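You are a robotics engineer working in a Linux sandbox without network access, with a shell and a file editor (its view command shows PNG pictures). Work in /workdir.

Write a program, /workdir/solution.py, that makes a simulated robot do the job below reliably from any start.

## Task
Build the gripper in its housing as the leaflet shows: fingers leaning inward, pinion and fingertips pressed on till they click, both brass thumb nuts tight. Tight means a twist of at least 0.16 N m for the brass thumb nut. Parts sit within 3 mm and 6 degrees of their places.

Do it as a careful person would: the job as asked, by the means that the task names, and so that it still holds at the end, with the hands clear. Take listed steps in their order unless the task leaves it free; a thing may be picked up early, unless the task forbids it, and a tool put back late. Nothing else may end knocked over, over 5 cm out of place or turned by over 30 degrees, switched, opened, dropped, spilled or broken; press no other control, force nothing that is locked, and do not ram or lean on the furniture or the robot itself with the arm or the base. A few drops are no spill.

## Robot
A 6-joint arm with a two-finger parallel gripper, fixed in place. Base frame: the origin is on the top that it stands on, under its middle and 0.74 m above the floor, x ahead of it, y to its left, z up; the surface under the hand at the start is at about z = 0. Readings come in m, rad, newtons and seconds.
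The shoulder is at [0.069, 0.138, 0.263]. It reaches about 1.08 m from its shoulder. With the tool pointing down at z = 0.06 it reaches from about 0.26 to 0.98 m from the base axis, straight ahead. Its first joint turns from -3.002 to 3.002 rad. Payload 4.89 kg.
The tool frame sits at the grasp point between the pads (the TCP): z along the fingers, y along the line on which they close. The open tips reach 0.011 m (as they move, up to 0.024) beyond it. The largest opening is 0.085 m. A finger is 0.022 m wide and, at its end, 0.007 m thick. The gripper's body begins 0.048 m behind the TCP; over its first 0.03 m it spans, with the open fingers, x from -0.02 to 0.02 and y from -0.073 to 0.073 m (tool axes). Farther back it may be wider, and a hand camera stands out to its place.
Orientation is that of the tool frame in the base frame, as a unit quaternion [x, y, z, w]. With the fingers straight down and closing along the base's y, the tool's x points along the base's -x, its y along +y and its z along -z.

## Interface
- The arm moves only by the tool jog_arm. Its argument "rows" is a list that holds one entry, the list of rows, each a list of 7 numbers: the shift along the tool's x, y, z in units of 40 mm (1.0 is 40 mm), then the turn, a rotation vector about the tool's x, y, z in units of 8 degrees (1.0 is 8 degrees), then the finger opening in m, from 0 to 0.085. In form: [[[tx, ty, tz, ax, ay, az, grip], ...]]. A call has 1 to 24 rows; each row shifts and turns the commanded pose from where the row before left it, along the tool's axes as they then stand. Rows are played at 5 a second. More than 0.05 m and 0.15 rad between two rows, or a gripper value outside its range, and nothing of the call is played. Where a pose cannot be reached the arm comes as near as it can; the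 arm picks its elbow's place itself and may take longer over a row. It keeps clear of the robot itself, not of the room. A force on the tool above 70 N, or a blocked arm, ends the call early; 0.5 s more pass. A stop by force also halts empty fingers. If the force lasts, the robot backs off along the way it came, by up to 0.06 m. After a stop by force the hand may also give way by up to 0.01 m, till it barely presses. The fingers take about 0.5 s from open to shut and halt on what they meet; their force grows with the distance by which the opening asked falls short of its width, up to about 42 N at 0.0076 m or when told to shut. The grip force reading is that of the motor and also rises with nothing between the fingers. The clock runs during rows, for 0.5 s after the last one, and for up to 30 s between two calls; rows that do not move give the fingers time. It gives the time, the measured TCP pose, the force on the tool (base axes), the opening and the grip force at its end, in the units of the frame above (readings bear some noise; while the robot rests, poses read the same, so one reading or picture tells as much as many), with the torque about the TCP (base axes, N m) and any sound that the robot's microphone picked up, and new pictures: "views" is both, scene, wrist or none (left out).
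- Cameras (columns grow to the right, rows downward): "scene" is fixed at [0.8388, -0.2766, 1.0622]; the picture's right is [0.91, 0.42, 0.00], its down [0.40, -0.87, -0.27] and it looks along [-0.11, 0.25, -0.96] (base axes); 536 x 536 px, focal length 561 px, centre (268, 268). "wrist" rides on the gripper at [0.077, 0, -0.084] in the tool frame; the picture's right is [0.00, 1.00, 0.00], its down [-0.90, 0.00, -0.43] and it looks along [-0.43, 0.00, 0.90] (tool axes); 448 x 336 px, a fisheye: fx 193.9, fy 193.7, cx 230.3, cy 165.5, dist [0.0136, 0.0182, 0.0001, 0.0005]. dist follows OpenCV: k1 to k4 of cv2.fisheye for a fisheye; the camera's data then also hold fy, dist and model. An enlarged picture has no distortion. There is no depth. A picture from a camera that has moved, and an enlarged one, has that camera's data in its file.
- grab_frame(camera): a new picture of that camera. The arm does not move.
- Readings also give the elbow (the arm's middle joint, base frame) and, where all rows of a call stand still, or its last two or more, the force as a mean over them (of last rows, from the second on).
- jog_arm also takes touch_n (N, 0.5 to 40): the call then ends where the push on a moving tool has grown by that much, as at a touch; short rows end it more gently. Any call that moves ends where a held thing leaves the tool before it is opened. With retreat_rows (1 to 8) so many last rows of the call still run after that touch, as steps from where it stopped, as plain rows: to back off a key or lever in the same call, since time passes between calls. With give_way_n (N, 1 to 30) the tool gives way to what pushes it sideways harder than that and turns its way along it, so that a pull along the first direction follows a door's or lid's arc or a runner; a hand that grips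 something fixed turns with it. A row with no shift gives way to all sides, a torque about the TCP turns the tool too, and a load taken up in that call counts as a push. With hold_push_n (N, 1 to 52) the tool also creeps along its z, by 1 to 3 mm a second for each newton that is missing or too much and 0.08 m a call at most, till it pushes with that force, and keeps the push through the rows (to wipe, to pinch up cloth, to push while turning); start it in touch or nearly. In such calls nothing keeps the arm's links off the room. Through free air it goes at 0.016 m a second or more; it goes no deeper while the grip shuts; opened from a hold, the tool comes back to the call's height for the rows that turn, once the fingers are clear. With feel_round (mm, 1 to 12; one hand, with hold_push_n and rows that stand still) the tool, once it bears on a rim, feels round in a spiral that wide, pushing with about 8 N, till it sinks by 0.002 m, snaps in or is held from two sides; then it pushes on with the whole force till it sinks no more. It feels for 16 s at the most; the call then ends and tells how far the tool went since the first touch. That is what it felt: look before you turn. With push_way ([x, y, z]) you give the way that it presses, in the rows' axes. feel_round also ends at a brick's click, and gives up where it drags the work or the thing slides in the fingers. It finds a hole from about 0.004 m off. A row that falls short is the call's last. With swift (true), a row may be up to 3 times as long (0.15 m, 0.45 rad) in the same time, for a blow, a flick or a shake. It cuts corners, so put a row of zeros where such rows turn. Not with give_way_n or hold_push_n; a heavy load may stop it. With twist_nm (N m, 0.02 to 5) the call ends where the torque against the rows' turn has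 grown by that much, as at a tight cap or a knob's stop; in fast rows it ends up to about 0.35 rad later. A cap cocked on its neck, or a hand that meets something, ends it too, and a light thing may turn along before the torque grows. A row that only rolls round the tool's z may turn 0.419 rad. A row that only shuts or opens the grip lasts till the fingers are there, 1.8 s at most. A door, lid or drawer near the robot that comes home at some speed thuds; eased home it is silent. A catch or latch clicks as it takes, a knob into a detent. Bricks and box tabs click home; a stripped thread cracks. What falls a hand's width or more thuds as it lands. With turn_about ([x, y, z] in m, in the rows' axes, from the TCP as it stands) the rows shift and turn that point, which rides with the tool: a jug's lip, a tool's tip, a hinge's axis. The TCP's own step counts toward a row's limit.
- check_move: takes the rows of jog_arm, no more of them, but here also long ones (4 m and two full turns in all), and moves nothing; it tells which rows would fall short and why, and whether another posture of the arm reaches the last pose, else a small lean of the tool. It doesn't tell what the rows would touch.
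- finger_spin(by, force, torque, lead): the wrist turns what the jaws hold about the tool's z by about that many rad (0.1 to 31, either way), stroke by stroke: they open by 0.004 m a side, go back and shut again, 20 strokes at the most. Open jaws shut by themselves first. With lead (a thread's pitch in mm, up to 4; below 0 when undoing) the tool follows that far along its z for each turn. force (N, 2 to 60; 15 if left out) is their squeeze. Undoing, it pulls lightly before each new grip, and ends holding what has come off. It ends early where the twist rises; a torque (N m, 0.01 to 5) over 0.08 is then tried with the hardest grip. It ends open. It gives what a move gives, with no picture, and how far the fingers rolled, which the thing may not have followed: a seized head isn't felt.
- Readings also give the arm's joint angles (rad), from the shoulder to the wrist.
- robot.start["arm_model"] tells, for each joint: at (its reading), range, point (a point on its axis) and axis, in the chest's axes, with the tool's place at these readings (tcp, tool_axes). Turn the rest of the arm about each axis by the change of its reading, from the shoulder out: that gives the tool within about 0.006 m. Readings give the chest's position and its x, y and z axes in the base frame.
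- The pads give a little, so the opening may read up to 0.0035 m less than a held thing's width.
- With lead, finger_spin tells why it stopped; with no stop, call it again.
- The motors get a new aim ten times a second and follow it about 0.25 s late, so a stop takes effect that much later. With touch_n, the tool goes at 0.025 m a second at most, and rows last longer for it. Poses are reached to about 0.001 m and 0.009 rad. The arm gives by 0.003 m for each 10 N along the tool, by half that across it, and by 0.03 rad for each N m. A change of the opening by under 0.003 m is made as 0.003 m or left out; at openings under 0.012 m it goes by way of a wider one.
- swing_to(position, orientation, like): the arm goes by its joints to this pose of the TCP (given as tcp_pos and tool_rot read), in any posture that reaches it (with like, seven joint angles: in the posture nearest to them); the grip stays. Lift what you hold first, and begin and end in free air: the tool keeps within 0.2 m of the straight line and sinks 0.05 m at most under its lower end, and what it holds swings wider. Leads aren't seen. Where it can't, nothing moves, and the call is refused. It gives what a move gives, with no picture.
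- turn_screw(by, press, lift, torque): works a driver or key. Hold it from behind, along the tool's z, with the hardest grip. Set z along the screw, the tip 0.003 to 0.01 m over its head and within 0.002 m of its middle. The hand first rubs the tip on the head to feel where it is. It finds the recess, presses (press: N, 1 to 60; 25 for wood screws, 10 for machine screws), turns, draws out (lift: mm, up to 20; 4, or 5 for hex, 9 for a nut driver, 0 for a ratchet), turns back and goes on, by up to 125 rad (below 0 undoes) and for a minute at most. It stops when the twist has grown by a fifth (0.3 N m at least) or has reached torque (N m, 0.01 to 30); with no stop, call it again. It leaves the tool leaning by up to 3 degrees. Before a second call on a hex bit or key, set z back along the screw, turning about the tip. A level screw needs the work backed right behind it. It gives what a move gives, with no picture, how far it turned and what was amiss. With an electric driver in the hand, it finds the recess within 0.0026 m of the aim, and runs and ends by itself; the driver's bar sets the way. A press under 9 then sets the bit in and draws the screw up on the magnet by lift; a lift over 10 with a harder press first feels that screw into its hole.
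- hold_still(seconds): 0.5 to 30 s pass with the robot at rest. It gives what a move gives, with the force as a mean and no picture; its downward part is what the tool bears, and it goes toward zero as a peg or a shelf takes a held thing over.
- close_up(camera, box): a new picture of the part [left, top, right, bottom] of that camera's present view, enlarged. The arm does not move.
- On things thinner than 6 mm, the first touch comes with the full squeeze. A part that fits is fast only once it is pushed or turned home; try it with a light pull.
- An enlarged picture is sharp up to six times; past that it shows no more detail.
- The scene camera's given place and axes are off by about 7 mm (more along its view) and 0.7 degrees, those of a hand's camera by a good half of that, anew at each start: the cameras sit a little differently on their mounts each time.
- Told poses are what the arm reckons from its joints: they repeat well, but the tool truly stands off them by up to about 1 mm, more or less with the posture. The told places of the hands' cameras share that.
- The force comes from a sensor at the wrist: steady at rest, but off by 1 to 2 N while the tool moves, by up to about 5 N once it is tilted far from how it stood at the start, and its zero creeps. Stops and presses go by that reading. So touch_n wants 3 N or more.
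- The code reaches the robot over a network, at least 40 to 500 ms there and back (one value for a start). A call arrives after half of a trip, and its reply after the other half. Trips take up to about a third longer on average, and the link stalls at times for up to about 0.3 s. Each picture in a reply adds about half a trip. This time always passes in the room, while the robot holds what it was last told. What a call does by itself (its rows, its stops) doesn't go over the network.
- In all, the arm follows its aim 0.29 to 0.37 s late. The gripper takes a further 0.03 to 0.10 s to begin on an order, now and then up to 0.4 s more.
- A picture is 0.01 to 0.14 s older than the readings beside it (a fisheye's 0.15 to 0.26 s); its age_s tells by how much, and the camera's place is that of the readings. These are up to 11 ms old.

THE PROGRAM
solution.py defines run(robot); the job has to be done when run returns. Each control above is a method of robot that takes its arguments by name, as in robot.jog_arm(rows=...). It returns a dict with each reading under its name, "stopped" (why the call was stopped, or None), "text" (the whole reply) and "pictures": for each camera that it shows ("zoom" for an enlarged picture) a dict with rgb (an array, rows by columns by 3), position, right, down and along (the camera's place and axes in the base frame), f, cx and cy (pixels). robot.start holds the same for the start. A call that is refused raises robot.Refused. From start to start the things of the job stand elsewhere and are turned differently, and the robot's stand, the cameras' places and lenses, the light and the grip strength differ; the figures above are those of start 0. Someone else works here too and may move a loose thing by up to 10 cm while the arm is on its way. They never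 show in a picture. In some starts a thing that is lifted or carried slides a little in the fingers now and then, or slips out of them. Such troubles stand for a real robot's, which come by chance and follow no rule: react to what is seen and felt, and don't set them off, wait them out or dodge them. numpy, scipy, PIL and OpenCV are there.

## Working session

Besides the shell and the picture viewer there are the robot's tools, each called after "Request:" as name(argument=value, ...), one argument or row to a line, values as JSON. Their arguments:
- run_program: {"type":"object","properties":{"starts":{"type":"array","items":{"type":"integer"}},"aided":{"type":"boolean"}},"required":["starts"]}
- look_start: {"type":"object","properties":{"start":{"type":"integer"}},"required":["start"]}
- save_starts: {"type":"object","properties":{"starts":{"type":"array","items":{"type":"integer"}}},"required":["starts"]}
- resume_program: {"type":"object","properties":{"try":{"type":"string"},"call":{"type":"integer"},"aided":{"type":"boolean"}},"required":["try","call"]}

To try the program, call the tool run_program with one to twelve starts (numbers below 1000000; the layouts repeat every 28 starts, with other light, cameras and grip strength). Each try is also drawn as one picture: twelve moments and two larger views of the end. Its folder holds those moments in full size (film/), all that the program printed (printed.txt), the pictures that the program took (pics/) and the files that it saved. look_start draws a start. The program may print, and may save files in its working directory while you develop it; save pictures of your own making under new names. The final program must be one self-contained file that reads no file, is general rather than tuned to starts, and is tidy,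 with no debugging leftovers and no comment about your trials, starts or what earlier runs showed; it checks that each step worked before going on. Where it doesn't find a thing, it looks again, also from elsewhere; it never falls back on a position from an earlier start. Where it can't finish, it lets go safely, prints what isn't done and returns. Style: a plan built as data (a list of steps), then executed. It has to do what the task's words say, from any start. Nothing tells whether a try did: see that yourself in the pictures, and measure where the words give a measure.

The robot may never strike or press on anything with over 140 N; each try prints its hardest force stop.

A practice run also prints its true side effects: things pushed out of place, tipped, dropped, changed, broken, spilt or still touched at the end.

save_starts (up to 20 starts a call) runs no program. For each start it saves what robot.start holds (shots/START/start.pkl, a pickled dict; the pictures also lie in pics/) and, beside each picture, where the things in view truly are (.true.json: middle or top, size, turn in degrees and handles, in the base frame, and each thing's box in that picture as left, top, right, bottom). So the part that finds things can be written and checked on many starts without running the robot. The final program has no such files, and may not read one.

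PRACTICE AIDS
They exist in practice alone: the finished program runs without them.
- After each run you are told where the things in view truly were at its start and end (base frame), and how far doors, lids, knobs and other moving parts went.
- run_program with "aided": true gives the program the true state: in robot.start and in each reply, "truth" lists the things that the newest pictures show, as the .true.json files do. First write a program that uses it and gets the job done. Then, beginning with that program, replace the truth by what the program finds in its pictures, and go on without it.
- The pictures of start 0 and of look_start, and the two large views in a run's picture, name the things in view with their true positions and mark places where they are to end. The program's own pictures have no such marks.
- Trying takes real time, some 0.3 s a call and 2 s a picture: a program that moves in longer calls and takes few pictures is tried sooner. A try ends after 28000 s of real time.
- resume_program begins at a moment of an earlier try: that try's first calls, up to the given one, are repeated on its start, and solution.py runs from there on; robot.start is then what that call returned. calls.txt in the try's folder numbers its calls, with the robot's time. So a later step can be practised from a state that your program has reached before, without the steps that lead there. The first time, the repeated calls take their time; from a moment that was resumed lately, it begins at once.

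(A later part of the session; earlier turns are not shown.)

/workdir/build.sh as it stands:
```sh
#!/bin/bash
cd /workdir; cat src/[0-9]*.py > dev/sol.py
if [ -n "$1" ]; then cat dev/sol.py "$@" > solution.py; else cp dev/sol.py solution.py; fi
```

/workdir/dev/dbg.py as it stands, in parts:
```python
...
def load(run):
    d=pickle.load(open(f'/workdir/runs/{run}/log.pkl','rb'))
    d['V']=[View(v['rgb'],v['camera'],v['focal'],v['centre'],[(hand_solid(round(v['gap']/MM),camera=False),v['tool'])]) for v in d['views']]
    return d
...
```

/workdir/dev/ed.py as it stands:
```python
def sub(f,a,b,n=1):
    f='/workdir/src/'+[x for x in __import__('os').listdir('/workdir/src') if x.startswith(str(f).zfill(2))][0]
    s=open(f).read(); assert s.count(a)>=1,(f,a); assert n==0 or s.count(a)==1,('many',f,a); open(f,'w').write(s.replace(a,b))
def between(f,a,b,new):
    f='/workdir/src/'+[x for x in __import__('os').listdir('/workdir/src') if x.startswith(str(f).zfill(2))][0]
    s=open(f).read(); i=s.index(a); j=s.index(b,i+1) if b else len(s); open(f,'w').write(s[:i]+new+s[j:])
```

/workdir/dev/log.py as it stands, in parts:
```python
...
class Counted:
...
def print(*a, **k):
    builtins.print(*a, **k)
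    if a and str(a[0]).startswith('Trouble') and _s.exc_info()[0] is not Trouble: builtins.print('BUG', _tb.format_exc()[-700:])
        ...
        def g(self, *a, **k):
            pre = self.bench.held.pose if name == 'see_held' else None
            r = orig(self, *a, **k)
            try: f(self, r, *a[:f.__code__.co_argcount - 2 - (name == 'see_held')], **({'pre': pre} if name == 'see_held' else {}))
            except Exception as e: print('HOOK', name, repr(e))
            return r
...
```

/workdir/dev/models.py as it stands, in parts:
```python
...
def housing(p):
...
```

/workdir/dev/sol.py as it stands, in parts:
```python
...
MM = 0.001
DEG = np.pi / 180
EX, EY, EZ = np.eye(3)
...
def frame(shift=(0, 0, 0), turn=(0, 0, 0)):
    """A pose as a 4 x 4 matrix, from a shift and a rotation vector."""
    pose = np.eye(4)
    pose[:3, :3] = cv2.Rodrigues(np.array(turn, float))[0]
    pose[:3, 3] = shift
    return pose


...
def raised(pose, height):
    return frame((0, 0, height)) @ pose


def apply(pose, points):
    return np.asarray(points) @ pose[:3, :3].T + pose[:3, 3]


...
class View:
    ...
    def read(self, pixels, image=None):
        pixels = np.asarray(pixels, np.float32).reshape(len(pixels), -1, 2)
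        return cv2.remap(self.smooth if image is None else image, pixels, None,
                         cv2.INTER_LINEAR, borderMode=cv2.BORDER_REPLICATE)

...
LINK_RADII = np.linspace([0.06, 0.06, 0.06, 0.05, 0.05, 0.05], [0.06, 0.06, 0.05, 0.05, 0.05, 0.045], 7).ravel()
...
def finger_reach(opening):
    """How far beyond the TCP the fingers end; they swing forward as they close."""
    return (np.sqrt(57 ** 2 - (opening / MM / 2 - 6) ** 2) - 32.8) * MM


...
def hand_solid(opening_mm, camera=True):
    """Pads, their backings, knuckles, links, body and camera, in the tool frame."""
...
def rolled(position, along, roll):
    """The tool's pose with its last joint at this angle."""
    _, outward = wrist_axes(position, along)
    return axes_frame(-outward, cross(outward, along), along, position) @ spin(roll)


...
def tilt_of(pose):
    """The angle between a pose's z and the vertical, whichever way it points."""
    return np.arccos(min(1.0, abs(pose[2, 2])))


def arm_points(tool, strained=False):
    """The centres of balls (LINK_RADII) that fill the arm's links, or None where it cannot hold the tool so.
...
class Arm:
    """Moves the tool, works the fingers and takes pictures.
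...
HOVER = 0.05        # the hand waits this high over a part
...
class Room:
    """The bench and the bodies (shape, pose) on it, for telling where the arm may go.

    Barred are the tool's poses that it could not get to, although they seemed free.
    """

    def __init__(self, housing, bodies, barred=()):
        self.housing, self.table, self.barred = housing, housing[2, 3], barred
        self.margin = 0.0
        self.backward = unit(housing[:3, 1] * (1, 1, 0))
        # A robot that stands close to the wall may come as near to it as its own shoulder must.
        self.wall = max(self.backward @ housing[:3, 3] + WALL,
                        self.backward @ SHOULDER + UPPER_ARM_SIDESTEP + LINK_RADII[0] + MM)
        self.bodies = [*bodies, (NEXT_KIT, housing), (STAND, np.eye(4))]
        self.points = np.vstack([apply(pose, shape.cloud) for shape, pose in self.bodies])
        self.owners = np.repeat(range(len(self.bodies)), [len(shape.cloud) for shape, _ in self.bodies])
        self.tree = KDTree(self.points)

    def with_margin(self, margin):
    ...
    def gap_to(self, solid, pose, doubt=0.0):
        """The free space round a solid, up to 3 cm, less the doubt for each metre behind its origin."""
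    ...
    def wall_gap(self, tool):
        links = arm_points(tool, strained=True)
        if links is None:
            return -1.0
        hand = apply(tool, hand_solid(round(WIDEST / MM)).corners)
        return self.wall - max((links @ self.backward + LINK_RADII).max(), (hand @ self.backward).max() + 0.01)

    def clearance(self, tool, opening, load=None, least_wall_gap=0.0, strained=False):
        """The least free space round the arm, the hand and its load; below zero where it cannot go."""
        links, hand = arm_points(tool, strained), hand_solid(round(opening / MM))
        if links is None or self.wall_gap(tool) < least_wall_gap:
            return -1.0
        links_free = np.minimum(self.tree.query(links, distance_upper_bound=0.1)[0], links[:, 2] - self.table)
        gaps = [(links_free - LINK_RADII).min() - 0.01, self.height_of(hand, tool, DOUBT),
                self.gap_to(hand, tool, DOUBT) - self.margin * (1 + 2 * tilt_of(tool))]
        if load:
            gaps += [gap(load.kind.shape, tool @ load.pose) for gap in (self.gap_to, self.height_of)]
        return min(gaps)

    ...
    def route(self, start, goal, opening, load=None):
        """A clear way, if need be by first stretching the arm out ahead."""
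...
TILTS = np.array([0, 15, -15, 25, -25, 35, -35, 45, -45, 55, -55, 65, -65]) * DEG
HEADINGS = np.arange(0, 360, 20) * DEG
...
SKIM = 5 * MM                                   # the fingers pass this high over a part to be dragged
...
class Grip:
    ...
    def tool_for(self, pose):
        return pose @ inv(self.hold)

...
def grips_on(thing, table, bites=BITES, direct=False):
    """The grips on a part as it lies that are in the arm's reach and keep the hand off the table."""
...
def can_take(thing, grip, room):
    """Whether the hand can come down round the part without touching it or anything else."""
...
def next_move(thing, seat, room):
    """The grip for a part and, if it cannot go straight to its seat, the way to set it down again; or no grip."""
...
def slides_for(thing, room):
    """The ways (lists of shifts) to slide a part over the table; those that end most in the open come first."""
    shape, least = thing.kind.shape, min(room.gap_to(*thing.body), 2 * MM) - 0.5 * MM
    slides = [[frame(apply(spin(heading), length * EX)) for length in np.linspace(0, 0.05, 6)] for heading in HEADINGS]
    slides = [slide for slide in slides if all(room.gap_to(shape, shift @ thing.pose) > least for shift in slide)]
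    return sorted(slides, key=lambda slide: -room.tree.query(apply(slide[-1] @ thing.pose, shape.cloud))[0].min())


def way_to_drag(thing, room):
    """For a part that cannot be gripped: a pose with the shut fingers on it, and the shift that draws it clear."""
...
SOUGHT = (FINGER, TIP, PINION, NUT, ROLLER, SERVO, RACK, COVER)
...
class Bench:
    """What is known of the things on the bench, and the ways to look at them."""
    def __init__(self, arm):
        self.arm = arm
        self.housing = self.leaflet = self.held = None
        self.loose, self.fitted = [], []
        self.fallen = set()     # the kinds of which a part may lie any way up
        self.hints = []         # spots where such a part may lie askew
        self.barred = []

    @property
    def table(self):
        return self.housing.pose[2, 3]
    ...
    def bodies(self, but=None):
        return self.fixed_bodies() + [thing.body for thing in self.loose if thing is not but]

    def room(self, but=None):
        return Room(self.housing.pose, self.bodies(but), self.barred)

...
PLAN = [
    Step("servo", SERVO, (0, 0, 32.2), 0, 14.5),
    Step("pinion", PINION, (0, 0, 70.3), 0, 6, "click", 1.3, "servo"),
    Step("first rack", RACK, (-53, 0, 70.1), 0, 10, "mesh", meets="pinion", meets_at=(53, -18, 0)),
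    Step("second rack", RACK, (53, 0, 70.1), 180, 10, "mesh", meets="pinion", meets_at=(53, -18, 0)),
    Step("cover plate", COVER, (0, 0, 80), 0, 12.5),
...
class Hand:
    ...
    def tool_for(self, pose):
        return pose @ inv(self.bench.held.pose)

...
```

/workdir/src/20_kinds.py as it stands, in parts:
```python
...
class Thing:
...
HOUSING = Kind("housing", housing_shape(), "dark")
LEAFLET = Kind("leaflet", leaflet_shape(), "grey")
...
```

```bash
cd /workdir && grep -n "first finger" runs/072_start158/full.txt | head -3; awk '/first finger/{f=1} f' runs/072_start158/full.txt | head -130 | cut -c1-220; cat src/75_plan.py src/90_run.py
```

```text
92:== first finger call 298 t 845.4 cpu 164
101:The first finger is in.
115:== first fingertip call 355 t 948.9 cpu 191
== first finger call 298 t 845.4 cpu 164
   inspect finger q 0.58 -> 0.78 [ 617. -241.   32.] up 1.00 pic 133
   took w19 tilt 0 [-0.07  0.02  0.45  0.    0.   -0.  ] q 0.90 gap 18.8 pic 135
   tracked first rack [ 1.07  0.02 -0.1 ] pic 137
   tracked first rack [0.8  0.03 0.08] pic 139
   lined [-0.45 -0.   28.08  0.11  0.54  0.04] seen [ 1.   -0.08  0.17] pic 140
   #317 jog_arm {'touch_n': 4} | stopped in row 16: the force on the tool changed by as much as was asked | {} z 140.9 F [0.2, 0.0, 0.3] gap 18.8
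   entered [ 0.36  0.76  0.   -0.03 -0.28  0.01]
   measured [ 1.29 -0.04 -0.18 -0.05 -0.25  0.08] q 0.84 pic 144
The first finger is in.
== second finger call 325 t 892.6 cpu 175
   inspect finger q 0.83 -> 0.90 [ 677. -175.   32.] up 1.00 pic 146
   took w19 tilt 0 [-0.05 -0.05  0.29  0.    0.    0.  ] q 0.79 gap 18.8 pic 148
   tracked second rack [-0.59  0.23 -0.  ] pic 150
   SLID [-1.9   0.09  7.18  0.    3.51  0.01] q 0.80 gap 18.8 pic 151
   tracked second rack [-0.59  0.23 -0.  ] pic 152
   lined [-0.09  0.47 27.6   0.28 -0.08 -0.3 ] seen [-0.71  0.41  0.07] pic 153
   #345 jog_arm {'touch_n': 4} | stopped in row 8: the force on the tool changed by as much as was asked | {} z 165.6 F [0.1, 0.6, 0.5] gap 18.8
   #346 jog_arm {'hold_push_n': 12, 'feel_round': 2} | stopped in row 3: it sank and bears again, or is held from two sides | {'mean force': [-0.55, 0.42, 4.58], 'the tool went since the first touch': [0.0015, -0.0012, -
   #347 jog_arm {'hold_push_n': 2} | None | {'mean force': [-0.23, -0.27, 1.8]} z 142.4 F [-0.3, -0.6, 2.6] gap 18.8
   entered [-2.29 -1.1  -5.05 -0.3  -0.64  0.24]
   measured [ 0.21 -0.2  -1.28 -0.32 -3.21  0.31] q 0.74 pic 157
The second finger is in.
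== first fingertip call 355 t 948.9 cpu 191
   inspect fingertip q 0.59 -> 0.85 [ 523. -250.    8.] up -0.00 pic 159
   took w19 tilt 45 [ 0.17 -0.06  0.01  0.   -0.   -0.04] q 0.91 gap 18.8 pic 161
   #370 jog_arm {'touch_n': 3} | stopped in row 6: the force on the tool changed by as much as was asked | {} z 27.9 F [-1.9, -0.1, -0.7] gap 18.5
   inspect fingertip q 0.55 -> 0.83 [ 544. -234.   12.] up 1.00 pic 165
   took w19 tilt 0 [-0.25  0.02 -0.25  0.   -0.   -0.  ] q 0.89 gap 18.5 pic 167
   lined [ 0.41 -0.26 11.73 -0.02 -0.14  0.18] seen [ 1.24 -0.04  0.18] pic 174
   #394 jog_arm {'touch_n': 4} | stopped in row 5: the force on the tool changed by as much as was asked | {} z 172.6 F [0.2, 0.1, 1.3] gap 18.8
   #395 jog_arm {'hold_push_n': 12} | None | {'mean force': [0.57, 0.2, 6.99]} z 170.7 F [0.5, 0.3, 8.3] gap 18.8
   #396 jog_arm {'hold_push_n': 2} | None | {'mean force': [0.64, 0.08, 3.92]} z 170.7 F [0.7, 0.3, 2.7] gap 18.8
   entered [ 0.55  0.11  4.59  0.08 -0.26 -0.33]
   #397 jog_arm {'hold_push_n': 10} | None | {'mean force': [0.68, -0.13, 7.55]} z 170.3 F [0.7, -0.4, 9.3] gap 18.8
   #398 jog_arm {'hold_push_n': 14} | None | {'mean force': [0.68, -0.2, 11.45]} z 169.2 F [0.7, -0.3, 12.0] gap 18.8
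   #399 jog_arm {'hold_push_n': 18} | None | {'mean force': [0.14, 0.54, 13.68], 'heard': 'snap'} z 165.7 F [-0.7, 0.6, 17.8] gap 18.8
   #400 jog_arm {'hold_push_n': 2} | None | {'mean force': [0.21, 0.36, 5.9]} z 166.0 F [0.3, 0.4, 2.4] gap 18.8
   pressed True [ 0.5   0.51 -0.11]
   measured [ 0.92 -0.21  0.03  0.03 -0.15 -0.32] q 0.91 pic 178
The first fingertip is in.
== second fingertip call 407 t 1029.8 cpu 209
   inspect fingertip q 0.67 -> 0.91 [ 809. -219.    8.] up -0.00 pic 180
   took w19 tilt 15 [-0.12 -0.07  0.13  0.    0.   -0.04] q 0.70 gap 18.5 pic 182
   #423 jog_arm {'touch_n': 3} | stopped in row 6: the force on the tool changed by as much as was asked | {} z 23.1 F [-2.3, -1.7, -1.5] gap 18.5
   inspect fingertip q 0.34 -> 0.63 [ 628. -193.   12.] up 1.00 pic 186
   took w19 tilt 0 [ 0.74  0.04 -0.21 -0.    0.01  0.03] q 0.89 gap 18.5 pic 188
   lined [ 0.27 -0.27 11.58 -0.15 -0.05 -0.07] seen [ 3.17 -0.08 -0.17] pic 193
   #444 jog_arm {'touch_n': 4} | stopped in row 4: the force on the tool changed by as much as was asked | {} z 174.4 F [0.3, -0.1, 0.7] gap 19.1
   #445 jog_arm {'hold_push_n': 12} | None | {'mean force': [-1.2, 0.84, 10.07]} z 173.7 F [-1.9, 0.7, 12.8] gap 19.1
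   #446 jog_arm {'hold_push_n': 2} | None | {'mean force': [-0.22, 0.15, 4.67]} z 174.1 F [-0.1, -0.2, 2.3] gap 19.1
   #447 jog_arm {'hold_push_n': 12, 'feel_round': 2} | None | {'mean force': [0.03, -0.08, 7.43], 'the tool went since the first touch': [-0.0011, 0.0012, -0.0003]} z 173.7 F [1.6, -1.6, 7.2] gap 19.1
   #448 jog_arm {'hold_push_n': 2} | None | {'mean force': [1.19, -0.84, 3.7]} z 174.1 F [0.8, -0.7, 2.3] gap 19.1
   lined [ 0.18 -0.23 11.15  0.    0.24 -0.43] seen [ 3.12 -0.16  0.07] pic 199
   #461 jog_arm {'touch_n': 4} | stopped in row 4: the force on the tool changed by as much as was asked | {} z 174.3 F [0.1, 0.1, 0.8] gap 18.8
   #462 jog_arm {'hold_push_n': 12} | None | {'mean force': [-0.86, 0.88, 9.69]} z 173.8 F [-0.9, 0.9, 11.4] gap 18.8
   #463 jog_arm {'hold_push_n': 2} | None | {'mean force': [0.06, 0.38, 4.73]} z 174.2 F [0.2, 0.2, 2.5] gap 18.8
   #464 jog_arm {'hold_push_n': 12, 'feel_round': 3.5} | None | {'mean force': [0.03, 0.15, 7.5], 'the tool went since the first touch': [-0.0007, 0.0017, -0.0002]} z 173.7 F [0.4, -1.0, 7.5] gap 18.8
   #465 jog_arm {'hold_push_n': 2} | None | {'mean force': [0.79, -1.03, 3.76]} z 174.1 F [0.9, -0.9, 2.8] gap 18.8
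Trouble: the second fingertip does not go in.
   #474 jog_arm {'touch_n': 3} | stopped in row 6: the force on the tool changed by as much as was asked | {} z 32.6 F [0.9, -0.1, -0.7] gap 18.8
   inspect fingertip q 0.63 -> 0.78 [ 628. -447.   12.] up 1.00 pic 203
   took w19 tilt 0 [ 0.17  0.    0.36  0.   -0.   -0.  ] q 0.90 gap 18.5 pic 205
   lined [-0.44  0.   11.26  0.24 -0.15 -0.01] seen [ 3.29 -0.14  0.05] pic 210
   #494 jog_arm {'touch_n': 4} | stopped in row 5: the force on the tool changed by as much as was asked | {} z 175.0 F [0.2, -0.3, 0.4] gap 18.8
   #495 jog_arm {'hold_push_n': 12} | None | {'mean force': [-1.26, 0.37, 9.72]} z 174.0 F [-1.4, 0.3, 12.5] gap 18.8
   #496 jog_arm {'hold_push_n': 2} | None | {'mean force': [-0.27, -0.07, 5.11]} z 174.5 F [0.0, -0.3, 2.9] gap 18.8
   #497 jog_arm {'hold_push_n': 12, 'feel_round': 2} | None | {'mean force': [0.07, -0.04, 7.54], 'the tool went since the first touch': [-0.0008, -0.0007, -0.0002]} z 174.4 F [1.0, 0.3, 7.5] gap 18.8
   #498 jog_arm {'hold_push_n': 2} | None | {'mean force': [0.98, 0.08, 4.16]} z 174.7 F [0.9, 0.4, 2.7] gap 18.8
   lined [-0.07  0.21 11.58  0.18  0.17  0.11] seen [ 3.25 -0.04 -0.  ] pic 217
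   #512 jog_arm {'touch_n': 4} | stopped in row 5: the force on the tool changed by as much as was asked | {} z 174.9 F [0.3, -0.3, 0.6] gap 18.8
   #513 jog_arm {'hold_push_n': 12} | None | {'mean force': [-1.07, 0.54, 9.71]} z 174.4 F [-1.6, 0.5, 12.2] gap 18.8
   #514 jog_arm {'hold_push_n': 2} | None | {'mean force': [-0.06, -0.1, 5.12]} z 174.6 F [0.0, -0.6, 2.5] gap 18.8
   #515 jog_arm {'hold_push_n': 12, 'feel_round': 3.5} | None | {'mean force': [-0.01, -0.22, 7.48], 'the tool went since the first touch': [0.0006, 0.0013, -0.0002]} z 174.2 F [-0.4, -0.2, 7.7] gap 18.8
   #516 jog_arm {'hold_push_n': 2} | None | {'mean force': [0.28, -1.19, 3.67]} z 174.6 F [0.5, -1.3, 2.0] gap 18.8
Trouble: the second fingertip does not go in.
   #525 jog_arm {'touch_n': 3} | stopped in row 7: the force on the tool changed by as much as was asked | {} z 32.8 F [1.1, -0.7, 0.3] gap 18.8
   inspect fingertip q 0.63 -> 0.84 [ 628. -446.   12.] up 1.00 pic 221
   took w19 tilt 0 [-0.3  -0.06  0.21  0.    0.   -0.03] q 0.73 gap 18.5 pic 223
   lined [ 0.21 -0.6  11.8  -0.09 -0.44  0.21] seen [ 2.87 -0.13 -0.06] pic 230
   #550 jog_arm {'touch_n': 4} | stopped in row 5: the force on the tool changed by as much as was asked | {} z 174.4 F [0.3, 0.1, 0.8] gap 18.8
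   #551 jog_arm {'hold_push_n': 12} | None | {'mean force': [-0.81, 0.53, 8.93]} z 173.7 F [-0.6, 0.6, 11.1] gap 18.8
   #552 jog_arm {'hold_push_n': 2} | None | {'mean force': [-0.01, 0.26, 5.06]} z 174.0 F [0.1, 0.3, 3.1] gap 18.8
   #553 jog_arm {'hold_push_n': 12, 'feel_round': 2} | None | {'mean force': [0.12, -0.22, 7.59], 'the tool went since the first touch': [-0.0011, -0.0007, -0.0002]} z 173.8 F [0.6, -0.3, 7.2] gap 18.8
   #554 jog_arm {'hold_push_n': 2} | None | {'mean force': [1.04, -0.39, 3.81]} z 174.1 F [0.9, -0.6, 2.9] gap 18.8
   lined [-0.2  -0.35 11.16 -0.17 -0.02  0.14] seen [ 3.22 -0.23 -0.04] pic 235
   #565 jog_arm {'touch_n': 4} | stopped in row 5: the force on the tool changed by as much as was asked | {} z 174.3 F [0.7, -0.1, 1.4] gap 18.8
   #566 jog_arm {'hold_push_n': 12} | None | {'mean force': [-0.61, 0.32, 8.96]} z 173.6 F [-0.9, 0.3, 11.4] gap 18.8
   #567 jog_arm {'hold_push_n': 2} | None | {'mean force': [0.15, 0.22, 4.66]} z 174.0 F [0.4, 0.2, 2.7] gap 18.8
   #568 jog_arm {'hold_push_n': 12, 'feel_round': 3.5} | None | {'mean force': [-0.03, -0.08, 7.54], 'the tool went since the first touch': [0.0, 0.0018, -0.0002]} z 173.7 F [-0.1, -0.8, 7.3] gap 18.8
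   #569 jog_arm {'hold_push_n': 2} | None | {'mean force': [0.11, -0.72, 3.92]} z 174.1 F [0.4, -0.7, 2.5] gap 18.8
   OFF None 3.2 mm 0.4 deg 1 0 {} at [ 0.77 -0.37  0.18] call 570
Trouble: the second fingertip does not go in.
   #578 jog_arm {'touch_n': 3} | stopped in row 7: the force on the tool changed by as much as was asked | {} z 32.4 F [0.2, -0.3, 0.2] gap 18.8
   inspect fingertip q 0.54 -> 0.71 [ 628. -446.   12.] up 1.00 pic 239
   took w19 tilt 0 [-0.23 -0.03  0.56 -0.    0.    0.06] q 0.88 gap 18.5 pic 241
   lined [ 0.07 -0.44 11.68 -0.29  0.15  0.01] seen [ 3.4  -0.01  0.06] pic 246
   #598 jog_arm {'touch_n': 4} | stopped in row 5: the force on the tool changed by as much as was asked | {} z 174.5 F [0.2, -0.6, 0.8] gap 19.1
   #599 jog_arm {'hold_push_n': 12} | None | {'mean force': [-0.52, 0.03, 8.5]} z 174.2 F [-0.7, 0.3, 10.7] gap 19.1
   #600 jog_arm {'hold_push_n': 2} | None | {'mean force': [0.13, -0.35, 4.52]} z 174.3 F [0.3, -0.4, 2.4] gap 19.1
   #601 jog_arm {'hold_push_n': 12, 'feel_round': 2} | None | {'mean force': [0.14, -0.43, 7.53], 'the tool went since the first touch': [-0.0012, 0.0006, -0.0003]} z 173.9 F [1.1, -1.1, 8.1] gap 18.8
   #602 jog_arm {'hold_push_n': 2} | None | {'mean force': [0.99, -0.75, 3.82]} z 174.4 F [1.0, -1.1, 2.2] gap 18.8
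   lined [ 0.29 -0.03 11.75 -0.17  0.09 -0.36] seen [ 3.05 -0.11  0.09] pic 251
   #613 jog_arm {'touch_n': 4} | stopped in row 5: the force on the tool changed by as much as was asked | {} z 174.5 F [0.2, -0.3, 0.4] gap 18.8
   #614 jog_arm {'hold_push_n': 12} | None | {'mean force': [-0.72, 0.46, 10.27]} z 174.0 F [-0.8, 0.2, 12.8] gap 18.8
   #615 jog_arm {'hold_push_n': 2} | None | {'mean force': [0.16, -0.1, 4.92]} z 174.4 F [0.4, -0.1, 2.3] gap 18.8
   #616 jog_arm {'hold_push_n': 12, 'feel_round': 3.5} | None | {'mean force': [0.0, -0.22, 7.48], 'the tool went since the first touch': [-0.0018, 0.0001, -0.0001]} z 174.2 F [1.2, -0.7, 6.8] gap 18.8
   #617 jog_arm {'hold_push_n': 2} | None | {'mean force': [0.88, -0.67, 3.46]} z 174.5 F [0.5, -0.4, 1.8] gap 18.8
Trouble: the second fingertip does not go in.
   #626 jog_arm {'touch_n': 3} | stopped in row 6: the force on the tool changed by as much as was asked | {} z 32.9 F [0.7, -0.4, 0.3] gap 18.8
   inspect fingertip q 0.56 -> 0.79 [ 628. -446.   12.] up 1.00 pic 255
   took w19 tilt 0 [ 0.39  0.02  0.01  0.   -0.   -0.02] q 0.89 gap 18.5 pic 257
   lined [-0.33 -0.26 11.7  -0.08  0.08 -0.16] seen [ 3.25 -0.15 -0.1 ] pic 261
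   #644 jog_arm {'touch_n': 4} | stopped in row 5: the force on the tool changed by as much as was asked | {} z 174.0 F [-0.1, -0.3, 1.0] gap 18.8
   #645 jog_arm {'hold_push_n': 12} | None | {'mean force': [-1.05, 0.36, 8.78]} z 173.5 F [-1.1, 0.6, 11.4] gap 18.8
   #646 jog_arm {'hold_push_n': 2} | None | {'mean force': [-0.09, -0.06, 4.77]} z 173.9 F [0.4, -0.3, 2.5] gap 18.8
   #647 jog_arm {'hold_push_n': 12, 'feel_round': 2} | None | {'mean force': [0.28, -0.17, 7.59], 'the tool went since the first touch': [-0.0012, 0.0008, -0.0002]} z 173.3 F [1.4, -1.3, 6.8] gap 18.8
   #648 jog_arm {'hold_push_n': 2} | None | {'mean force': [1.01, -0.76, 3.52]} z 173.8 F [1.2, -0.7, 2.1] gap 18.8
   lined [-0.1  -0.33 11.44  0.09 -0.01  0.24] seen [ 3.07 -0.22  0.07] pic 265
   #657 jog_arm {'touch_n': 4} | stopped in row 5: the force on the tool changed by as much as was asked | {} z 174.2 F [0.3, -0.1, 1.1] gap 18.8
   #658 jog_arm {'hold_push_n': 12} | None | {'mean force': [-0.62, 0.4, 8.74]} z 173.4 F [-0.7, 0.2, 11.1] gap 18.8
   #659 jog_arm {'hold_push_n': 2} | None | {'mean force': [0.37, 0.08, 4.8]} z 173.8 F [0.9, 0.1, 2.7] gap 18.8
   #660 jog_arm {'hold_push_n': 12, 'feel_round': 3.5} | None | {'mean force': [0.17, -0.13, 7.55], 'the tool went since the first touch': [-0.0018, 0.0001, -0.0002]} z 173.6 F [1.4, -0.7, 6.4] gap 18.8
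   #661 jog_arm {'hold_push_n': 2} | None | {'mean force': [1.07, -0.32, 4.01]} z 173.8 F [0.9, -0.1, 3.6] gap 18.8
   OFF None 3.5 mm 0.4 deg 1 0 {} at [ 0.77 -0.37  0.18] call 662
Trouble: the second fingertip does not go in.
   #670 jog_arm {'touch_n': 3} | stopped in row 6: the force on the tool changed by as much as was asked | {} z 32.3 F [0.5, -0.2, 0.2] gap 18.8
   inspect fingertip q 0.57 -> 0.79 [ 628. -446.   12.] up 1.00 pic 269
   took w19 tilt 0 [-0.38 -0.    0.17  0.   -0.    0.  ] q 0.88 gap 18.5 pic 271
   lined [-0.06  0.22 11.29  0.11  0.28  0.27] seen [ 2.96 -0.27  0.18] pic 278
# ---------------------------------------------------------------- the plan

@dataclass
class Step:
    """One part to put in. Places are in millimetres and degrees, in the housing's frame."""

    name: str
    kind: Kind
    at: tuple
    yaw: float
    depth: float                    # how high over its place it can first meet something
    fixing: str = "lay"             # lay, mesh, click or screw
    rests: float = 0                # how high over its place it rests until it is fixed
    meets: str = None               # the earlier step whose part it has to line up with
    meets_at: tuple = (0, 0, 0)     # and where, in its own frame


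PLAN = [
    Step("servo", SERVO, (0, 0, 32.2), 0, 14.5),
    Step("pinion", PINION, (0, 0, 70.3), 0, 6, "click", 1.3, "servo"),
    Step("first rack", RACK, (-53, 0, 70.1), 0, 10, "mesh", meets="pinion", meets_at=(53, -18, 0)),
    Step("second rack", RACK, (53, 0, 70.1), 180, 10, "mesh", meets="pinion", meets_at=(53, -18, 0)),
    Step("cover plate", COVER, (0, 0, 80), 0, 12.5),
    Step("first thumb nut", NUT, (0, 46, 85), 0, 7.7, "screw", 5.7),
    Step("second thumb nut", NUT, (0, -46, 85), 0, 7.7, "screw", 5.7),
    Step("first finger", FINGER, (-53, 0, 78.1), 0, 24.5, meets="first rack"),
    Step("second finger", FINGER, (53, 0, 78.1), 180, 24.5, meets="second rack"),
    Step("first fingertip", TIP, (-43, 0, 134), 0, 8.5, "click", 3.2, "first finger"),
    Step("second fingertip", TIP, (43, 0, 134), 0, 8.5, "click", 3.2, "second finger"),
]


# ---------------------------------------------------------------- the job

MISHAPS = (Trouble, ValueError, IndexError, cv2.error)    # the others come of pictures with nothing to go by


def persist(action, recover, attempts):
    """Do something, recovering from trouble between the attempts; the last trouble is passed on."""
    for attempts_left in reversed(range(attempts)):
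        try:
            return action()
        except MISHAPS as trouble:
            print(f"Trouble: {trouble}.")
            recover()
            if not attempts_left:
                raise


def run(robot):
    bench = Bench(Arm(robot))
    builder = Builder(bench)
    try:
        persist(bench.get_to_know, lambda: None, 3)
        for step in PLAN:
            persist(lambda: builder.carry_out(step), lambda: persist(builder.hand.recover, lambda: None, 3), 10)
            print(f"The {step.name} is in.")
    except MISHAPS:
        print("Not done:", ", ".join(step.name for step in PLAN if step.name not in builder.done))
    if bench.housing:
        with suppress(*MISHAPS):
            builder.hand.withdraw()
```

```bash
cd /workdir/dev && cat log.py | head -120; cat mock.py; cat t56.py | head -30
```

```text
# ---- dev logging
import pickle, time, base64
np.set_printoptions(precision=2, suppress=True, linewidth=170)
LOG, CHECK, TAG = [], {}, ['']
ALLK = {k.name: k for k in (*SOUGHT, HOUSING, LEAFLET)}
class Counted:
    def __init__(self, robot, n=0):
        self.r, self.n, self.start, self.Refused, self.t = robot, n, robot.start, robot.Refused, 0
    def __getattr__(self, name):
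        def f(**k):
            self.n += 1
            r = getattr(self.r, name)(**k)
            self.t = r.get('time_s', self.t); self.last = r
            if name not in ('jog_arm', 'close_up', 'grab_frame') or r['stopped'] or r.get('heard') or 'hold_push_n' in k or VERBOSE[0]:
                extra = {a: b for a, b in r.items() if a not in ('stopped', 'text', 'pictures', 'time_s', 'tcp_pos', 'tool_rot', 'force', 'torque', 'finger_gap', 'grasp_force', 'joint angles', 'elbow', 'chest position', 'chest axes', 'truth') and not a.startswith(('joints allow', 'stopped in'))}
                if name != 'close_up': print(f'   #{self.n} {name}', {a: b for a, b in k.items() if a != 'rows'}, '|', str(r['stopped']).split('; the commanded')[0], '|', extra, 'z %.1f' % (r['tcp_pos'][2] * 1000), 'F', r['force'], 'gap %.1f' % (r['finger_gap'] * 1000))
            return r
        return f
VERBOSE = [False]
import builtins, sys as _s, traceback as _tb
def print(*a, **k):
    builtins.print(*a, **k)
    if a and str(a[0]).startswith('Trouble') and _s.exc_info()[0] is not Trouble: builtins.print('BUG', _tb.format_exc()[-700:])
_wv = Arm.wrist_view
def _logged(self, point, radius):
    import sys
    v = _wv(self, point, radius)
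    f = sys._getframe(1); tag = f.f_code.co_name + '<' + f.f_back.f_code.co_name.replace('g', '', f.f_back.f_code.co_name == 'g')
    LOG.append(dict(rgb=v.rgb, camera=v.camera, focal=v.focal, centre=v.centre + 0.5, tool=self.tool, gap=self.gap, t=self.robot.t, n=self.robot.n, tag=tag, step=TAG[0]))
    return v
Arm.wrist_view = _logged
def six(p): return np.r_[p[:3, 3] / MM, turn_of(p) / DEG]
def pack(t): return t and (t.kind.name, t.pose, t.support)
def unpack(t): return t and Thing(ALLK[t[0]], t[1], t[2])
def checkpoint(w, name):
    b, a = w.bench, w.arm
    CHECK[name] = pickle.dumps(dict(n=a.robot.n, housing=pack(b.housing), leaflet=pack(b.leaflet), held=pack(b.held), loose=[pack(t) for t in b.loose],
        seats={k: (s, pack(t)) for k, (s, t) in w.done.items()}, fallen=[k.name for k in b.fallen], grip=w.hand.grip and vars(w.hand.grip),
        arm={k: v for k, v in vars(a).items() if k not in ('robot', 'lens')}, lens={**a.lens, 'rgb': np.zeros((336, 448, 0))}))
    print(f'== {name} call {a.robot.n} t {a.robot.t} cpu {time.process_time():.0f}')
def restore(robot, blob):
    c = pickle.loads(base64.b64decode(blob))
    a = Arm.__new__(Arm); vars(a).update(c['arm']); a.robot = Counted(robot, c['n']); a.lens = c['lens']
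    b = Bench(a); w = Builder(b)
    b.housing, b.leaflet, b.held, b.loose = unpack(c['housing']), unpack(c['leaflet']), unpack(c['held']), [unpack(t) for t in c['loose']]
    w.done = {k: (s, unpack(t)) for k, (s, t) in c['seats'].items()}; b.fitted = [t for _, t in w.done.values()]
    b.fallen = {ALLK[k] for k in c['fallen']}; w.hand.grip = c['grip'] and Grip(**c['grip'])
    return w
def dump(**k):
    pickle.dump(dict(views=LOG, check=CHECK, **k), open('log.pkl', 'wb'))
def after(cls, name):
    def deco(f):
        orig = getattr(cls, name)
        def g(self, *a, **k):
            pre = self.bench.held.pose if name == 'see_held' else None
            r = orig(self, *a, **k)
            try: f(self, r, *a[:f.__code__.co_argcount - 2 - (name == 'see_held')], **({'pre': pre} if name == 'see_held' else {}))
            except Exception as e: print('HOOK', name, repr(e))
            return r
        setattr(cls, name, g)
    return deco
@after(Hand, 'see_held')
def _(self, r, pre):
    h = self.bench.held; LOG[-1].update(kind=h.kind.name, before=pre, after=h.pose)
    if apart(h.pose,pre)[0]>0.8*MM or apart(h.pose,pre)[1]>DEG: print('   SLID', np.r_[(h.pose - pre)[:3, 3] / MM, turn_of(h.pose @ inv(pre)) / DEG], 'q %.2f gap %.1f' % (h.support, self.arm.gap / MM), 'pic', len(LOG) - 1)
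@after(Hand, 'take')
def _(self, r, thing, grip, view):
    h = self.bench.held; pass
    print('   took w%.0f tilt %.0f' % (grip.width / MM, tilt_of(self.arm.tool) / DEG), np.r_[(h.pose - grip.hold)[:3, 3] / MM, turn_of(h.pose @ inv(grip.hold)) / DEG], 'q %.2f gap %.1f' % (h.support, self.arm.gap / MM), 'pic', len(LOG) - 1)
@after(Builder, 'line_up')
def _(self, seen, step, seat): print('   lined', six(inv(seen) @ self.hand.carried.pose), 'seen', six(inv(seat) @ seen)[:3], 'pic', len(LOG) - 1)
def _entered(self, seen, step, seat): self.seat = seat; print('   entered', six(inv(seen) @ self.hand.carried.pose))
after(Builder, 'enter')(_entered); after(Builder, 'mesh')(_entered)
@after(Builder, 'lower_to')
def _(self, r, seat):
    if self.bench.held.kind is RACK: print('   dab', six(inv(seat) @ self.hand.carried.pose)[:3], self.arm.robot.last['force'])
@after(Builder, 'keep_track_of')
def _(self, r, name):
    meant, t = self.done[name]
    if t.kind in PLAY: print('   tracked', name, six(inv(meant) @ t.pose)[[0, 1, 5]], 'pic', len(LOG) - 1)
@after(Builder, 'press')
def _(self, r, seen): print('   pressed', r, six(inv(seen) @ self.hand.carried.pose)[:3])
@after(Builder, 'screw')
def _(self, r, seen): print('   screwed', r, '%.1f' % (seen / MM))
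@after(Builder, 'measure')
def _(self, r, t): LOG[-1].update(found=pack(t)); print('   measured', six(inv(self.seat) @ t.pose), 'q %.2f' % t.support, 'pic', len(LOG) - 1)
@after(Bench, 'inspect')
def _(self, r, guess):
    t = r[0]; LOG[-1].update(found=pack(t))
    print('   inspect', guess.kind.name, 'q %.2f' % guess.support, '->', t and '%.2f %s up %.2f' % (t.support, (t.middle / MM).round(), t.pose[2, 2]), 'pic', len(LOG) - 1)
def show_loose(b):
    print('loose:', '; '.join('%s %.2f (%.0f %.0f)' % (t.kind.name[-5:], t.support, *t.middle[:2] / MM) for t in b.loose if t.kind is not ROLLER))
@after(Bench, 'calibrate')
def _(self, r): print('housing', six(self.housing.pose), 'mount', six(self.arm.mount_error))
_co = Builder.carry_out
def _carry(self, step):
    if step.name in self.done: return
    if len(self.done) >= globals().get('UPTO', 99): return
    TAG[0] = step.name
    if not CHECK: show_loose(self.bench)
    if step.name not in CHECK: checkpoint(self, step.name)
    return _co(self, step)
Builder.carry_out = _carry
_run, _B = run, Builder
def run(robot):
    import sys, io, traceback
    g = globals(); keep = []; out, buf = sys.stdout, io.StringIO(); sys.stdout = buf
    try:
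        if 'BLOB' in g:
            w = restore(robot, BLOB); keep.append(w); w.bench.get_to_know = lambda: None
            if 'SLIPPED' in g:
                kind = PLAN[len(w.done)].kind; w.arm.robot.n = SLIPPED; w.arm.note(robot.start); w.arm.aim = w.arm.tool
                w.bench.loose.remove(max((t for t in w.bench.loose if t.kind is kind), key=lambda t: t.support))
                w.bench.held = Thing(kind, frame()); w.hand.grip = Grip(frame(), 0.03, 0.04, 0); w.hand.recover()
            g['Arm'], g['Bench'], g['Builder'] = (lambda r: w.arm), (lambda a: w.bench), (lambda b: w)
            _run(robot)
        else:
            g['Builder'] = lambda b: keep.append(_B(b)) or keep[0]
from dbg import *
import sol
HL=pickle.load(open('HL28.pkl','rb'))
def bench_for(i):
    s=pickle.load(open(f'../shots/{i}/start.pkl','rb')); H,L=HL[i]
    class R: start=s
    arm=Arm(R); b=Bench(arm); b.housing=Thing(HOUSING,H); b.leaflet=Thing(LEAFLET,L)
    def follow(poses,rest=0,**k):
        for a,c in zip([arm.tool,*poses],poses):
            d,an=apart(a,c); assert d<0.05 and an<0.15,(d,an)
        if poses: arm.tool=poses[-1]
        arm.rows=getattr(arm,'rows',0)+len(poses)+rest
    arm.follow=follow; arm.wrist_view=lambda p,r: None
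    return b
from dbg import *
import base64
d=load('063_start125'); H=d['H']
c=pickle.loads(d['check']['second fingertip'])
ALLK = {k.name: k for k in (*SOUGHT, HOUSING, LEAFLET)}
un=lambda t: Thing(ALLK[t[0]],t[1],t[2])
a=Arm.__new__(Arm); vars(a).update(c['arm']); b=Bench(a)
b.housing,b.leaflet,b.loose=un(c['housing']),un(c['leaflet']),[un(t) for t in c['loose']]
b.fitted=[un(t) for _,t in c['seats'].values()]
room=b.room()
if __name__=='__main__':
  print('wall',room.wall-room.backward@H[:3,3])
  for i in range(211,218):
    t=d['views'][i]['tool']; print(i,[('%.0f'%(room.wall_gap(raised(t,h))/MM), '%.0f'%(room.clearance(raised(t,h),0.02,None,-1,True)/MM)) for h in (0,0.025,0.05,0.07,0.12)])
  t=d['views'][217]['tool']; g=d['views'][214]['tool']; g2=d['views'][211]['tool']
  for s in (t,raised(t,0.05)):
    print([room.route(s,x,0.022) is not None for x in (g,g2)],[room.plain_route(s,x,0.022,None) is not None for x in (g,g2)])
```

View /workdir/runs/072_start157/film.png

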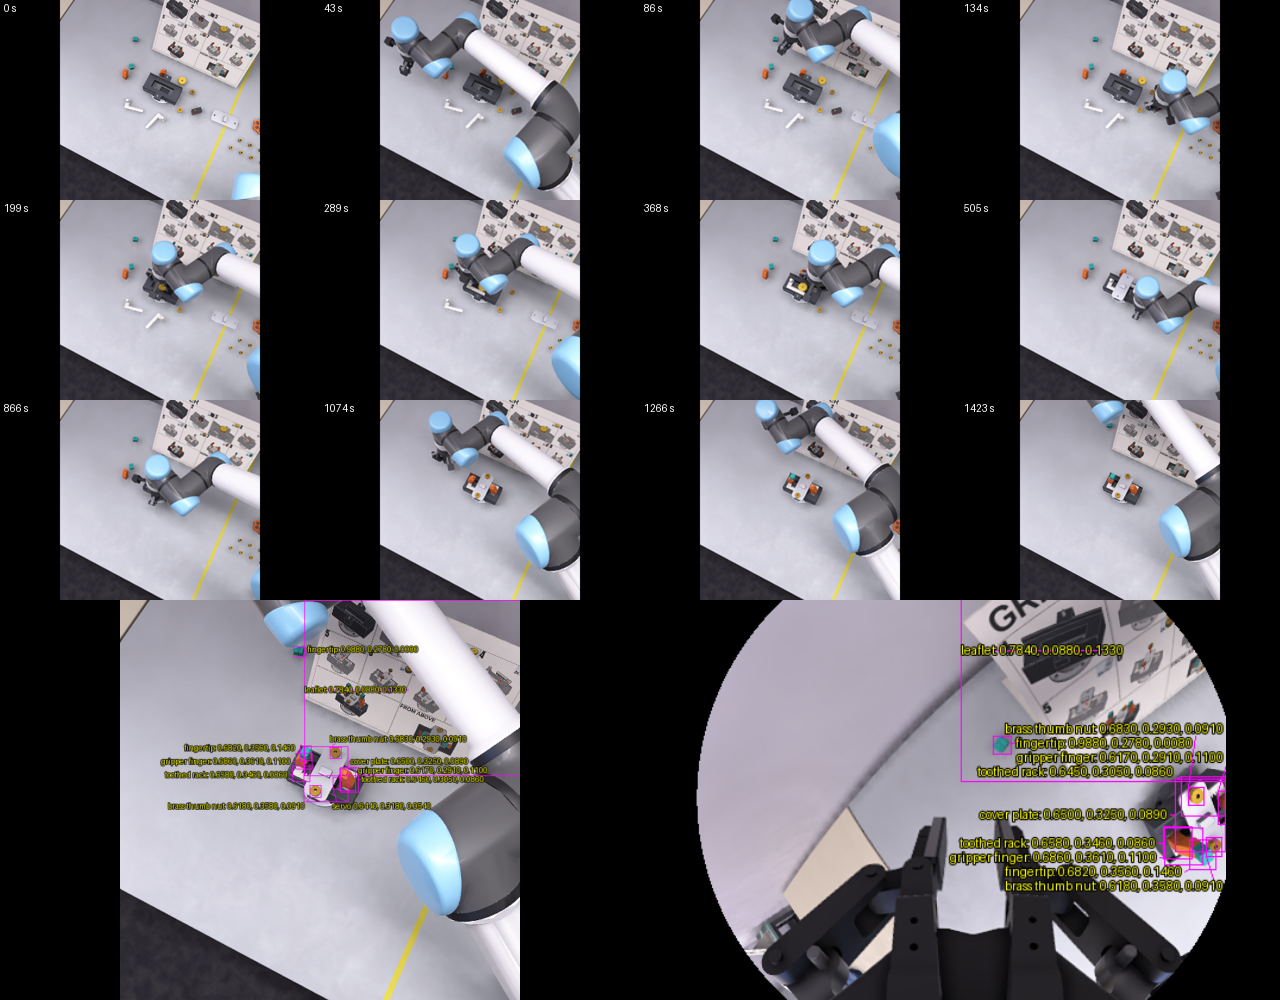

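```bash
cd /workdir/dev && cat > t66.py <<'EOF'
from dbg import *
d=load('072_start157')
c=pickle.loads(d['check']['second fingertip'])
ALLK = {k.name: k for k in (*SOUGHT, HOUSING, LEAFLET)}
un=lambda t: Thing(ALLK[t[0]],t[1],t[2])
a=Arm.__new__(Arm); vars(a).update(c['arm']); b=Bench(a)
b.housing,b.leaflet=un(c['housing']),un(c['leaflet'])
b.fitted=[un(t) for _,t in c['seats'].values()]
th=un(d['views'][212]['found']); H=b.housing.pose
room=b.room()
if __name__=='__main__':
    print(apply(inv(H),th.middle)*1000, apply(inv(H),apply(b.leaflet.pose,LEAFLET.shape.corners))*1000, room.gap_to(*th.body))
    G=list(grips_on(th,room.table)); print(len(G), max((room.clearance(g.tool_for(th.pose),g.wide,strained=True) for g in G),default=None))
    top=th.middle+0.009*EZ
    res=[]
    for lean,hd,roll in product(np.arange(0,70,5)*DEG,np.arange(0,360,15)*DEG,np.linspace(-2.8,2.8,15)):
        along=np.array([np.sin(lean)*np.cos(hd),np.sin(lean)*np.sin(hd),-np.cos(lean)])
        t=rolled(top-finger_reach(0)*along+0.008*np.sin(lean)*EZ,along,roll)
        P=arm_points(t,True)
        if P is None: continue
        lf=(np.minimum(room.tree.query(P)[0],P[:,2])-LINK_RADII)
        res.append((room.clearance(t,0,strained=True)*1000,lean/DEG,hd/DEG,roll,lf.min()*1000,lf.argmin()%6,room.wall_gap(t)*1000,room.gap_to(hand_solid(0),t)*1000))
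    res.sort(reverse=True)
    for r in res[:12]: print(np.round(r,1))
    res.sort(key=lambda r:-min(r[4],r[6],r[7]))
    for r in res[:12]: print(np.round(r,1))
EOF
timeout 500 python t66.py; grep -n "LEAFLET = " -A6 ../src/20_kinds.py
```

```text
[-205.9   272.29    8.21] [[-140.49  174.23    0.  ]
 [ 279.16  156.97    0.  ]
 [ 279.2   157.97    0.  ]
 [-140.44  175.23    0.  ]
 [-134.98  308.12  265.  ]
 [ 284.67  290.85  265.  ]
 [ 284.71  291.85  265.  ]
 [-134.94  309.12  265.  ]] 0.03
282 -0.028227816788026015
[ -8.   40.  315.    2.8   2.    3.   58.   18.2]
[ -8.   40.  315.    2.4   2.    3.   57.9  14.1]
[ -8.   40.  315.    2.    2.    3.   60.6  15.2]
[ -8.   40.  315.    1.6   2.    3.   68.9   7.4]
[ -8.   40.  315.    1.2   2.    3.   81.2   3.1]
[ -8.   40.  315.    0.8   2.    3.   82.6  -1.1]
[ -8.   40.  315.    0.4   2.    3.   70.    0.8]
[ -8.   40.  315.    0.    2.    3.   61.2  13.3]
[ -8.   40.  315.   -0.4   2.    3.   57.9  17.3]
[ -8.   40.  315.   -0.8   2.    3.   57.9   6.8]
[ -8.   40.  315.   -1.2   2.    3.   61.5  -1.6]
[ -8.   40.  315.   -2.    2.    3.   81.6   0.5]
[ -8.   40.  315.    2.8   2.    3.   58.   18.2]
[ -8.   40.  315.    2.4   2.    3.   57.9  14.1]
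[ -8.   40.  315.    2.    2.    3.   60.6  15.2]
[ -8.   40.  315.    1.6   2.    3.   68.9   7.4]
[ -8.   40.  315.    1.2   2.    3.   81.2   3.1]
[ -8.   40.  315.    0.    2.    3.   61.2  13.3]
[ -8.   40.  315.   -0.4   2.    3.   57.9  17.3]
[ -8.   40.  315.   -0.8   2.    3.   57.9   6.8]
[ -8.   40.  315.   -2.8   2.    3.   68.4   2.5]
[ -8.   40.  315.   -1.6   2.    3.   70.5   3. ]
[ -8.   40.  315.    0.4   2.    3.   70.    0.8]
[ -8.   40.  315.   -2.    2.    3.   81.6   0.5]
88:LEAFLET = Kind("leaflet", leaflet_shape(), "grey")
89-SERVO = Kind("servo", servo_shape(), "dark", [((10, 0, 31), EX, 40)],
90-             [((10, 0, 27), EY, 20), ((10, 0, 18), EY, 20), ((10, 0, 18), EX, 40), *by_corners((10, 0, 27), 40, 20)],
91-             brass_top=38)
92-PINION = Kind("pinion", pinion_shape(), "yellow", [((0, 0, 4.5), EX, 39.2)],
93-              [((x, 0, 4.5), EZ, 9) for x in (10, -10)], 18, two_faced=True)
94-RACK = Kind("rack", rack_shape(), "grey", [((0, 0, 19), EX, 12), ((0, 0, 19), EY, 10)],
--
112:NEXT_LEAFLET = Shape([rect(390, 850, 150, 151, 0) + rect(390, 850, 284, 285, 265)], spacing=4)
113-
114-# The robot's own stand, in the base frame.
115-STAND = Shape([box(-110, 175, -230, 130, 0, 105), np.add(rod(65, 100, 340), (60, 0, 0))], spacing=5)
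116-
117-
```

```bash
cd /workdir/dev && cat > /tmp/e1.py <<'EOF'
from ed import *
sub(60,'''    Barred are the tool's poses that it could not get to, although they seemed free.
    """

    def __init__(self, housing, bodies, barred=()):
        self.housing, self.table, self.barred = housing, housing[2, 3], barred
        self.margin = 0.0
''','''    Barred are the tool's poses that it could not get to, although they seemed free.
    The links keep a wide berth, unless they have to squeeze past something.
    """

    def __init__(self, housing, bodies, barred=(), squeezing=False):
        self.housing, self.table, self.barred = housing, housing[2, 3], barred
        self.margin, self.berth = 0.0, -0.01 if squeezing else 0.01
''')
sub(60,'(links_free - LINK_RADII).min() - 0.01,','(links_free - LINK_RADII).min() - self.berth,')
sub(70,'''        self.barred = []

''','''        self.barred = []
        self.squeezing = False  # whether the part at hand lies so awkwardly that the arm has to pass close to things

''')
sub(70,'Room(self.housing.pose, self.bodies(but), self.barred)','Room(self.housing.pose, self.bodies(but), self.barred, self.squeezing)')
EOF
python -c "exec(open('/tmp/e1.py').read())" && cd .. && ./build.sh dev/log.py && cd dev && cat > t67.py <<'EOF'
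from t66 import *
b.squeezing=True; room=b.room(); seat=H@frame(np.array(PLAN[-1].at)*MM)
t0=time.time(); g,w=next_move(th,seat,room); print(g,w,time.time()-t0)
if g: t=g.tool_for(th.pose)
else: t,s=way_to_drag(th,room); print(s[:3,3],time.time()-t0); t=s@t
print(tilt_of(t)/DEG,room.clearance(t,0.03))
r=room.route(d['views'][212]['tool'],raised(t,HOVER),0.03); print(r and len(r),time.time()-t0)
EOF
timeout 500 python t67.py
```

```text
None None 6.734454154968262Traceback (most recent call last):
  File "/workdir/dev/t67.py", line 5, in <module>
    else: t,s=way_to_drag(th,room); print(s[:3,3],time.time()-t0); t=s@t
              ~~~~~~~~~~~^^^^^^^^^
  File "/workdir/dev/sol.py", line 1505, in way_to_drag
    raise Trouble(f"the hand cannot get at the {thing.kind.name}")
sol.Trouble: the hand cannot get at the fingertip
```

```bash
cd /workdir/dev && cat > t67.py <<'EOF'
from t66 import *
b.squeezing=True; room=b.room(); seat=H@frame(np.array(PLAN[-1].at)*MM)
G=list(grips_on(th,room.table)); 
for c,g in sorted(((room.clearance(g.tool_for(th.pose),g.wide),g) for g in G),key=lambda x:-x[0])[:5]:
    t=g.tool_for(th.pose); print('grip %.1f'%(c/MM),t[:3,2],[round(room.clearance(raised(t,h),g.wide)/MM) for h in (0.025,0.05)],can_take(th,g,room))
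top=th.middle+0.008*EZ; res=[]
for tilt, heading in product(TILTS, HEADINGS):
    lowest_edge = (-9.5 * MM * np.sign(tilt), 0, finger_reach(0))
    tool = frame(top, heading * EZ) @ frame(turn=(np.pi + tilt) * EY) @ inv(frame(lowest_edge))
    res.append((room.clearance(tool,0)/MM,room.clearance(raised(tool,SKIM),0)/MM,tilt/DEG,heading/DEG))
res.sort(reverse=True); print(np.round(res[:8],1))
for s in slides_for(th,room)[:18]: print(s[-1][:3,3]*1000,end=' ')
EOF
timeout 500 python t67.py
```

```text
grip -10.4 [ 0.5  -0.28 -0.82] [-14, -12] False
grip -10.4 [ 0.5  -0.28 -0.82] [-14, -12] False
grip -10.4 [ 0.5  -0.28 -0.82] [-14, -12] False
grip -10.4 [ 0.5  -0.28 -0.82] [-14, -12] False
grip -11.3 [ 0.5  -0.28 -0.82] [-16, -10] False
[[ -7.6  -8.4  45.  140. ]
 [ -7.6  -8.4 -45.  320. ]
 [-12.5 -12.   35.  140. ]
 [-12.5 -12.  -35.  320. ]
 [-13.3 -14.9  45.  160. ]
 [-13.3 -14.9 -45.  340. ]
 [-14.6 -14.6 -55.  320. ]
 [-14.6 -14.6  55.  140. ]]
[50.  0.  0.] [ 46.98 -17.1    0.  ] [46.98 17.1   0.  ] [ 38.3  -32.14   0.  ] [38.3  32.14  0.  ] [ 25.  -43.3   0. ] [25.  43.3  0. ] [  8.68 -49.24   0.  ] [ 8.68 49.24  0.  ] [ -8.68 -49.24   0.  ] [-8.68 49.24  0.  ] [-25.  -43.3   0. ] [-25.   43.3   0. ] [-38.3  -32.14   0.  ] [-38.3   32.14   0.  ] [-46.98 -17.1    0.  ] [-50.   0.   0.] [-46.98  17.1    0.  ] 
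```

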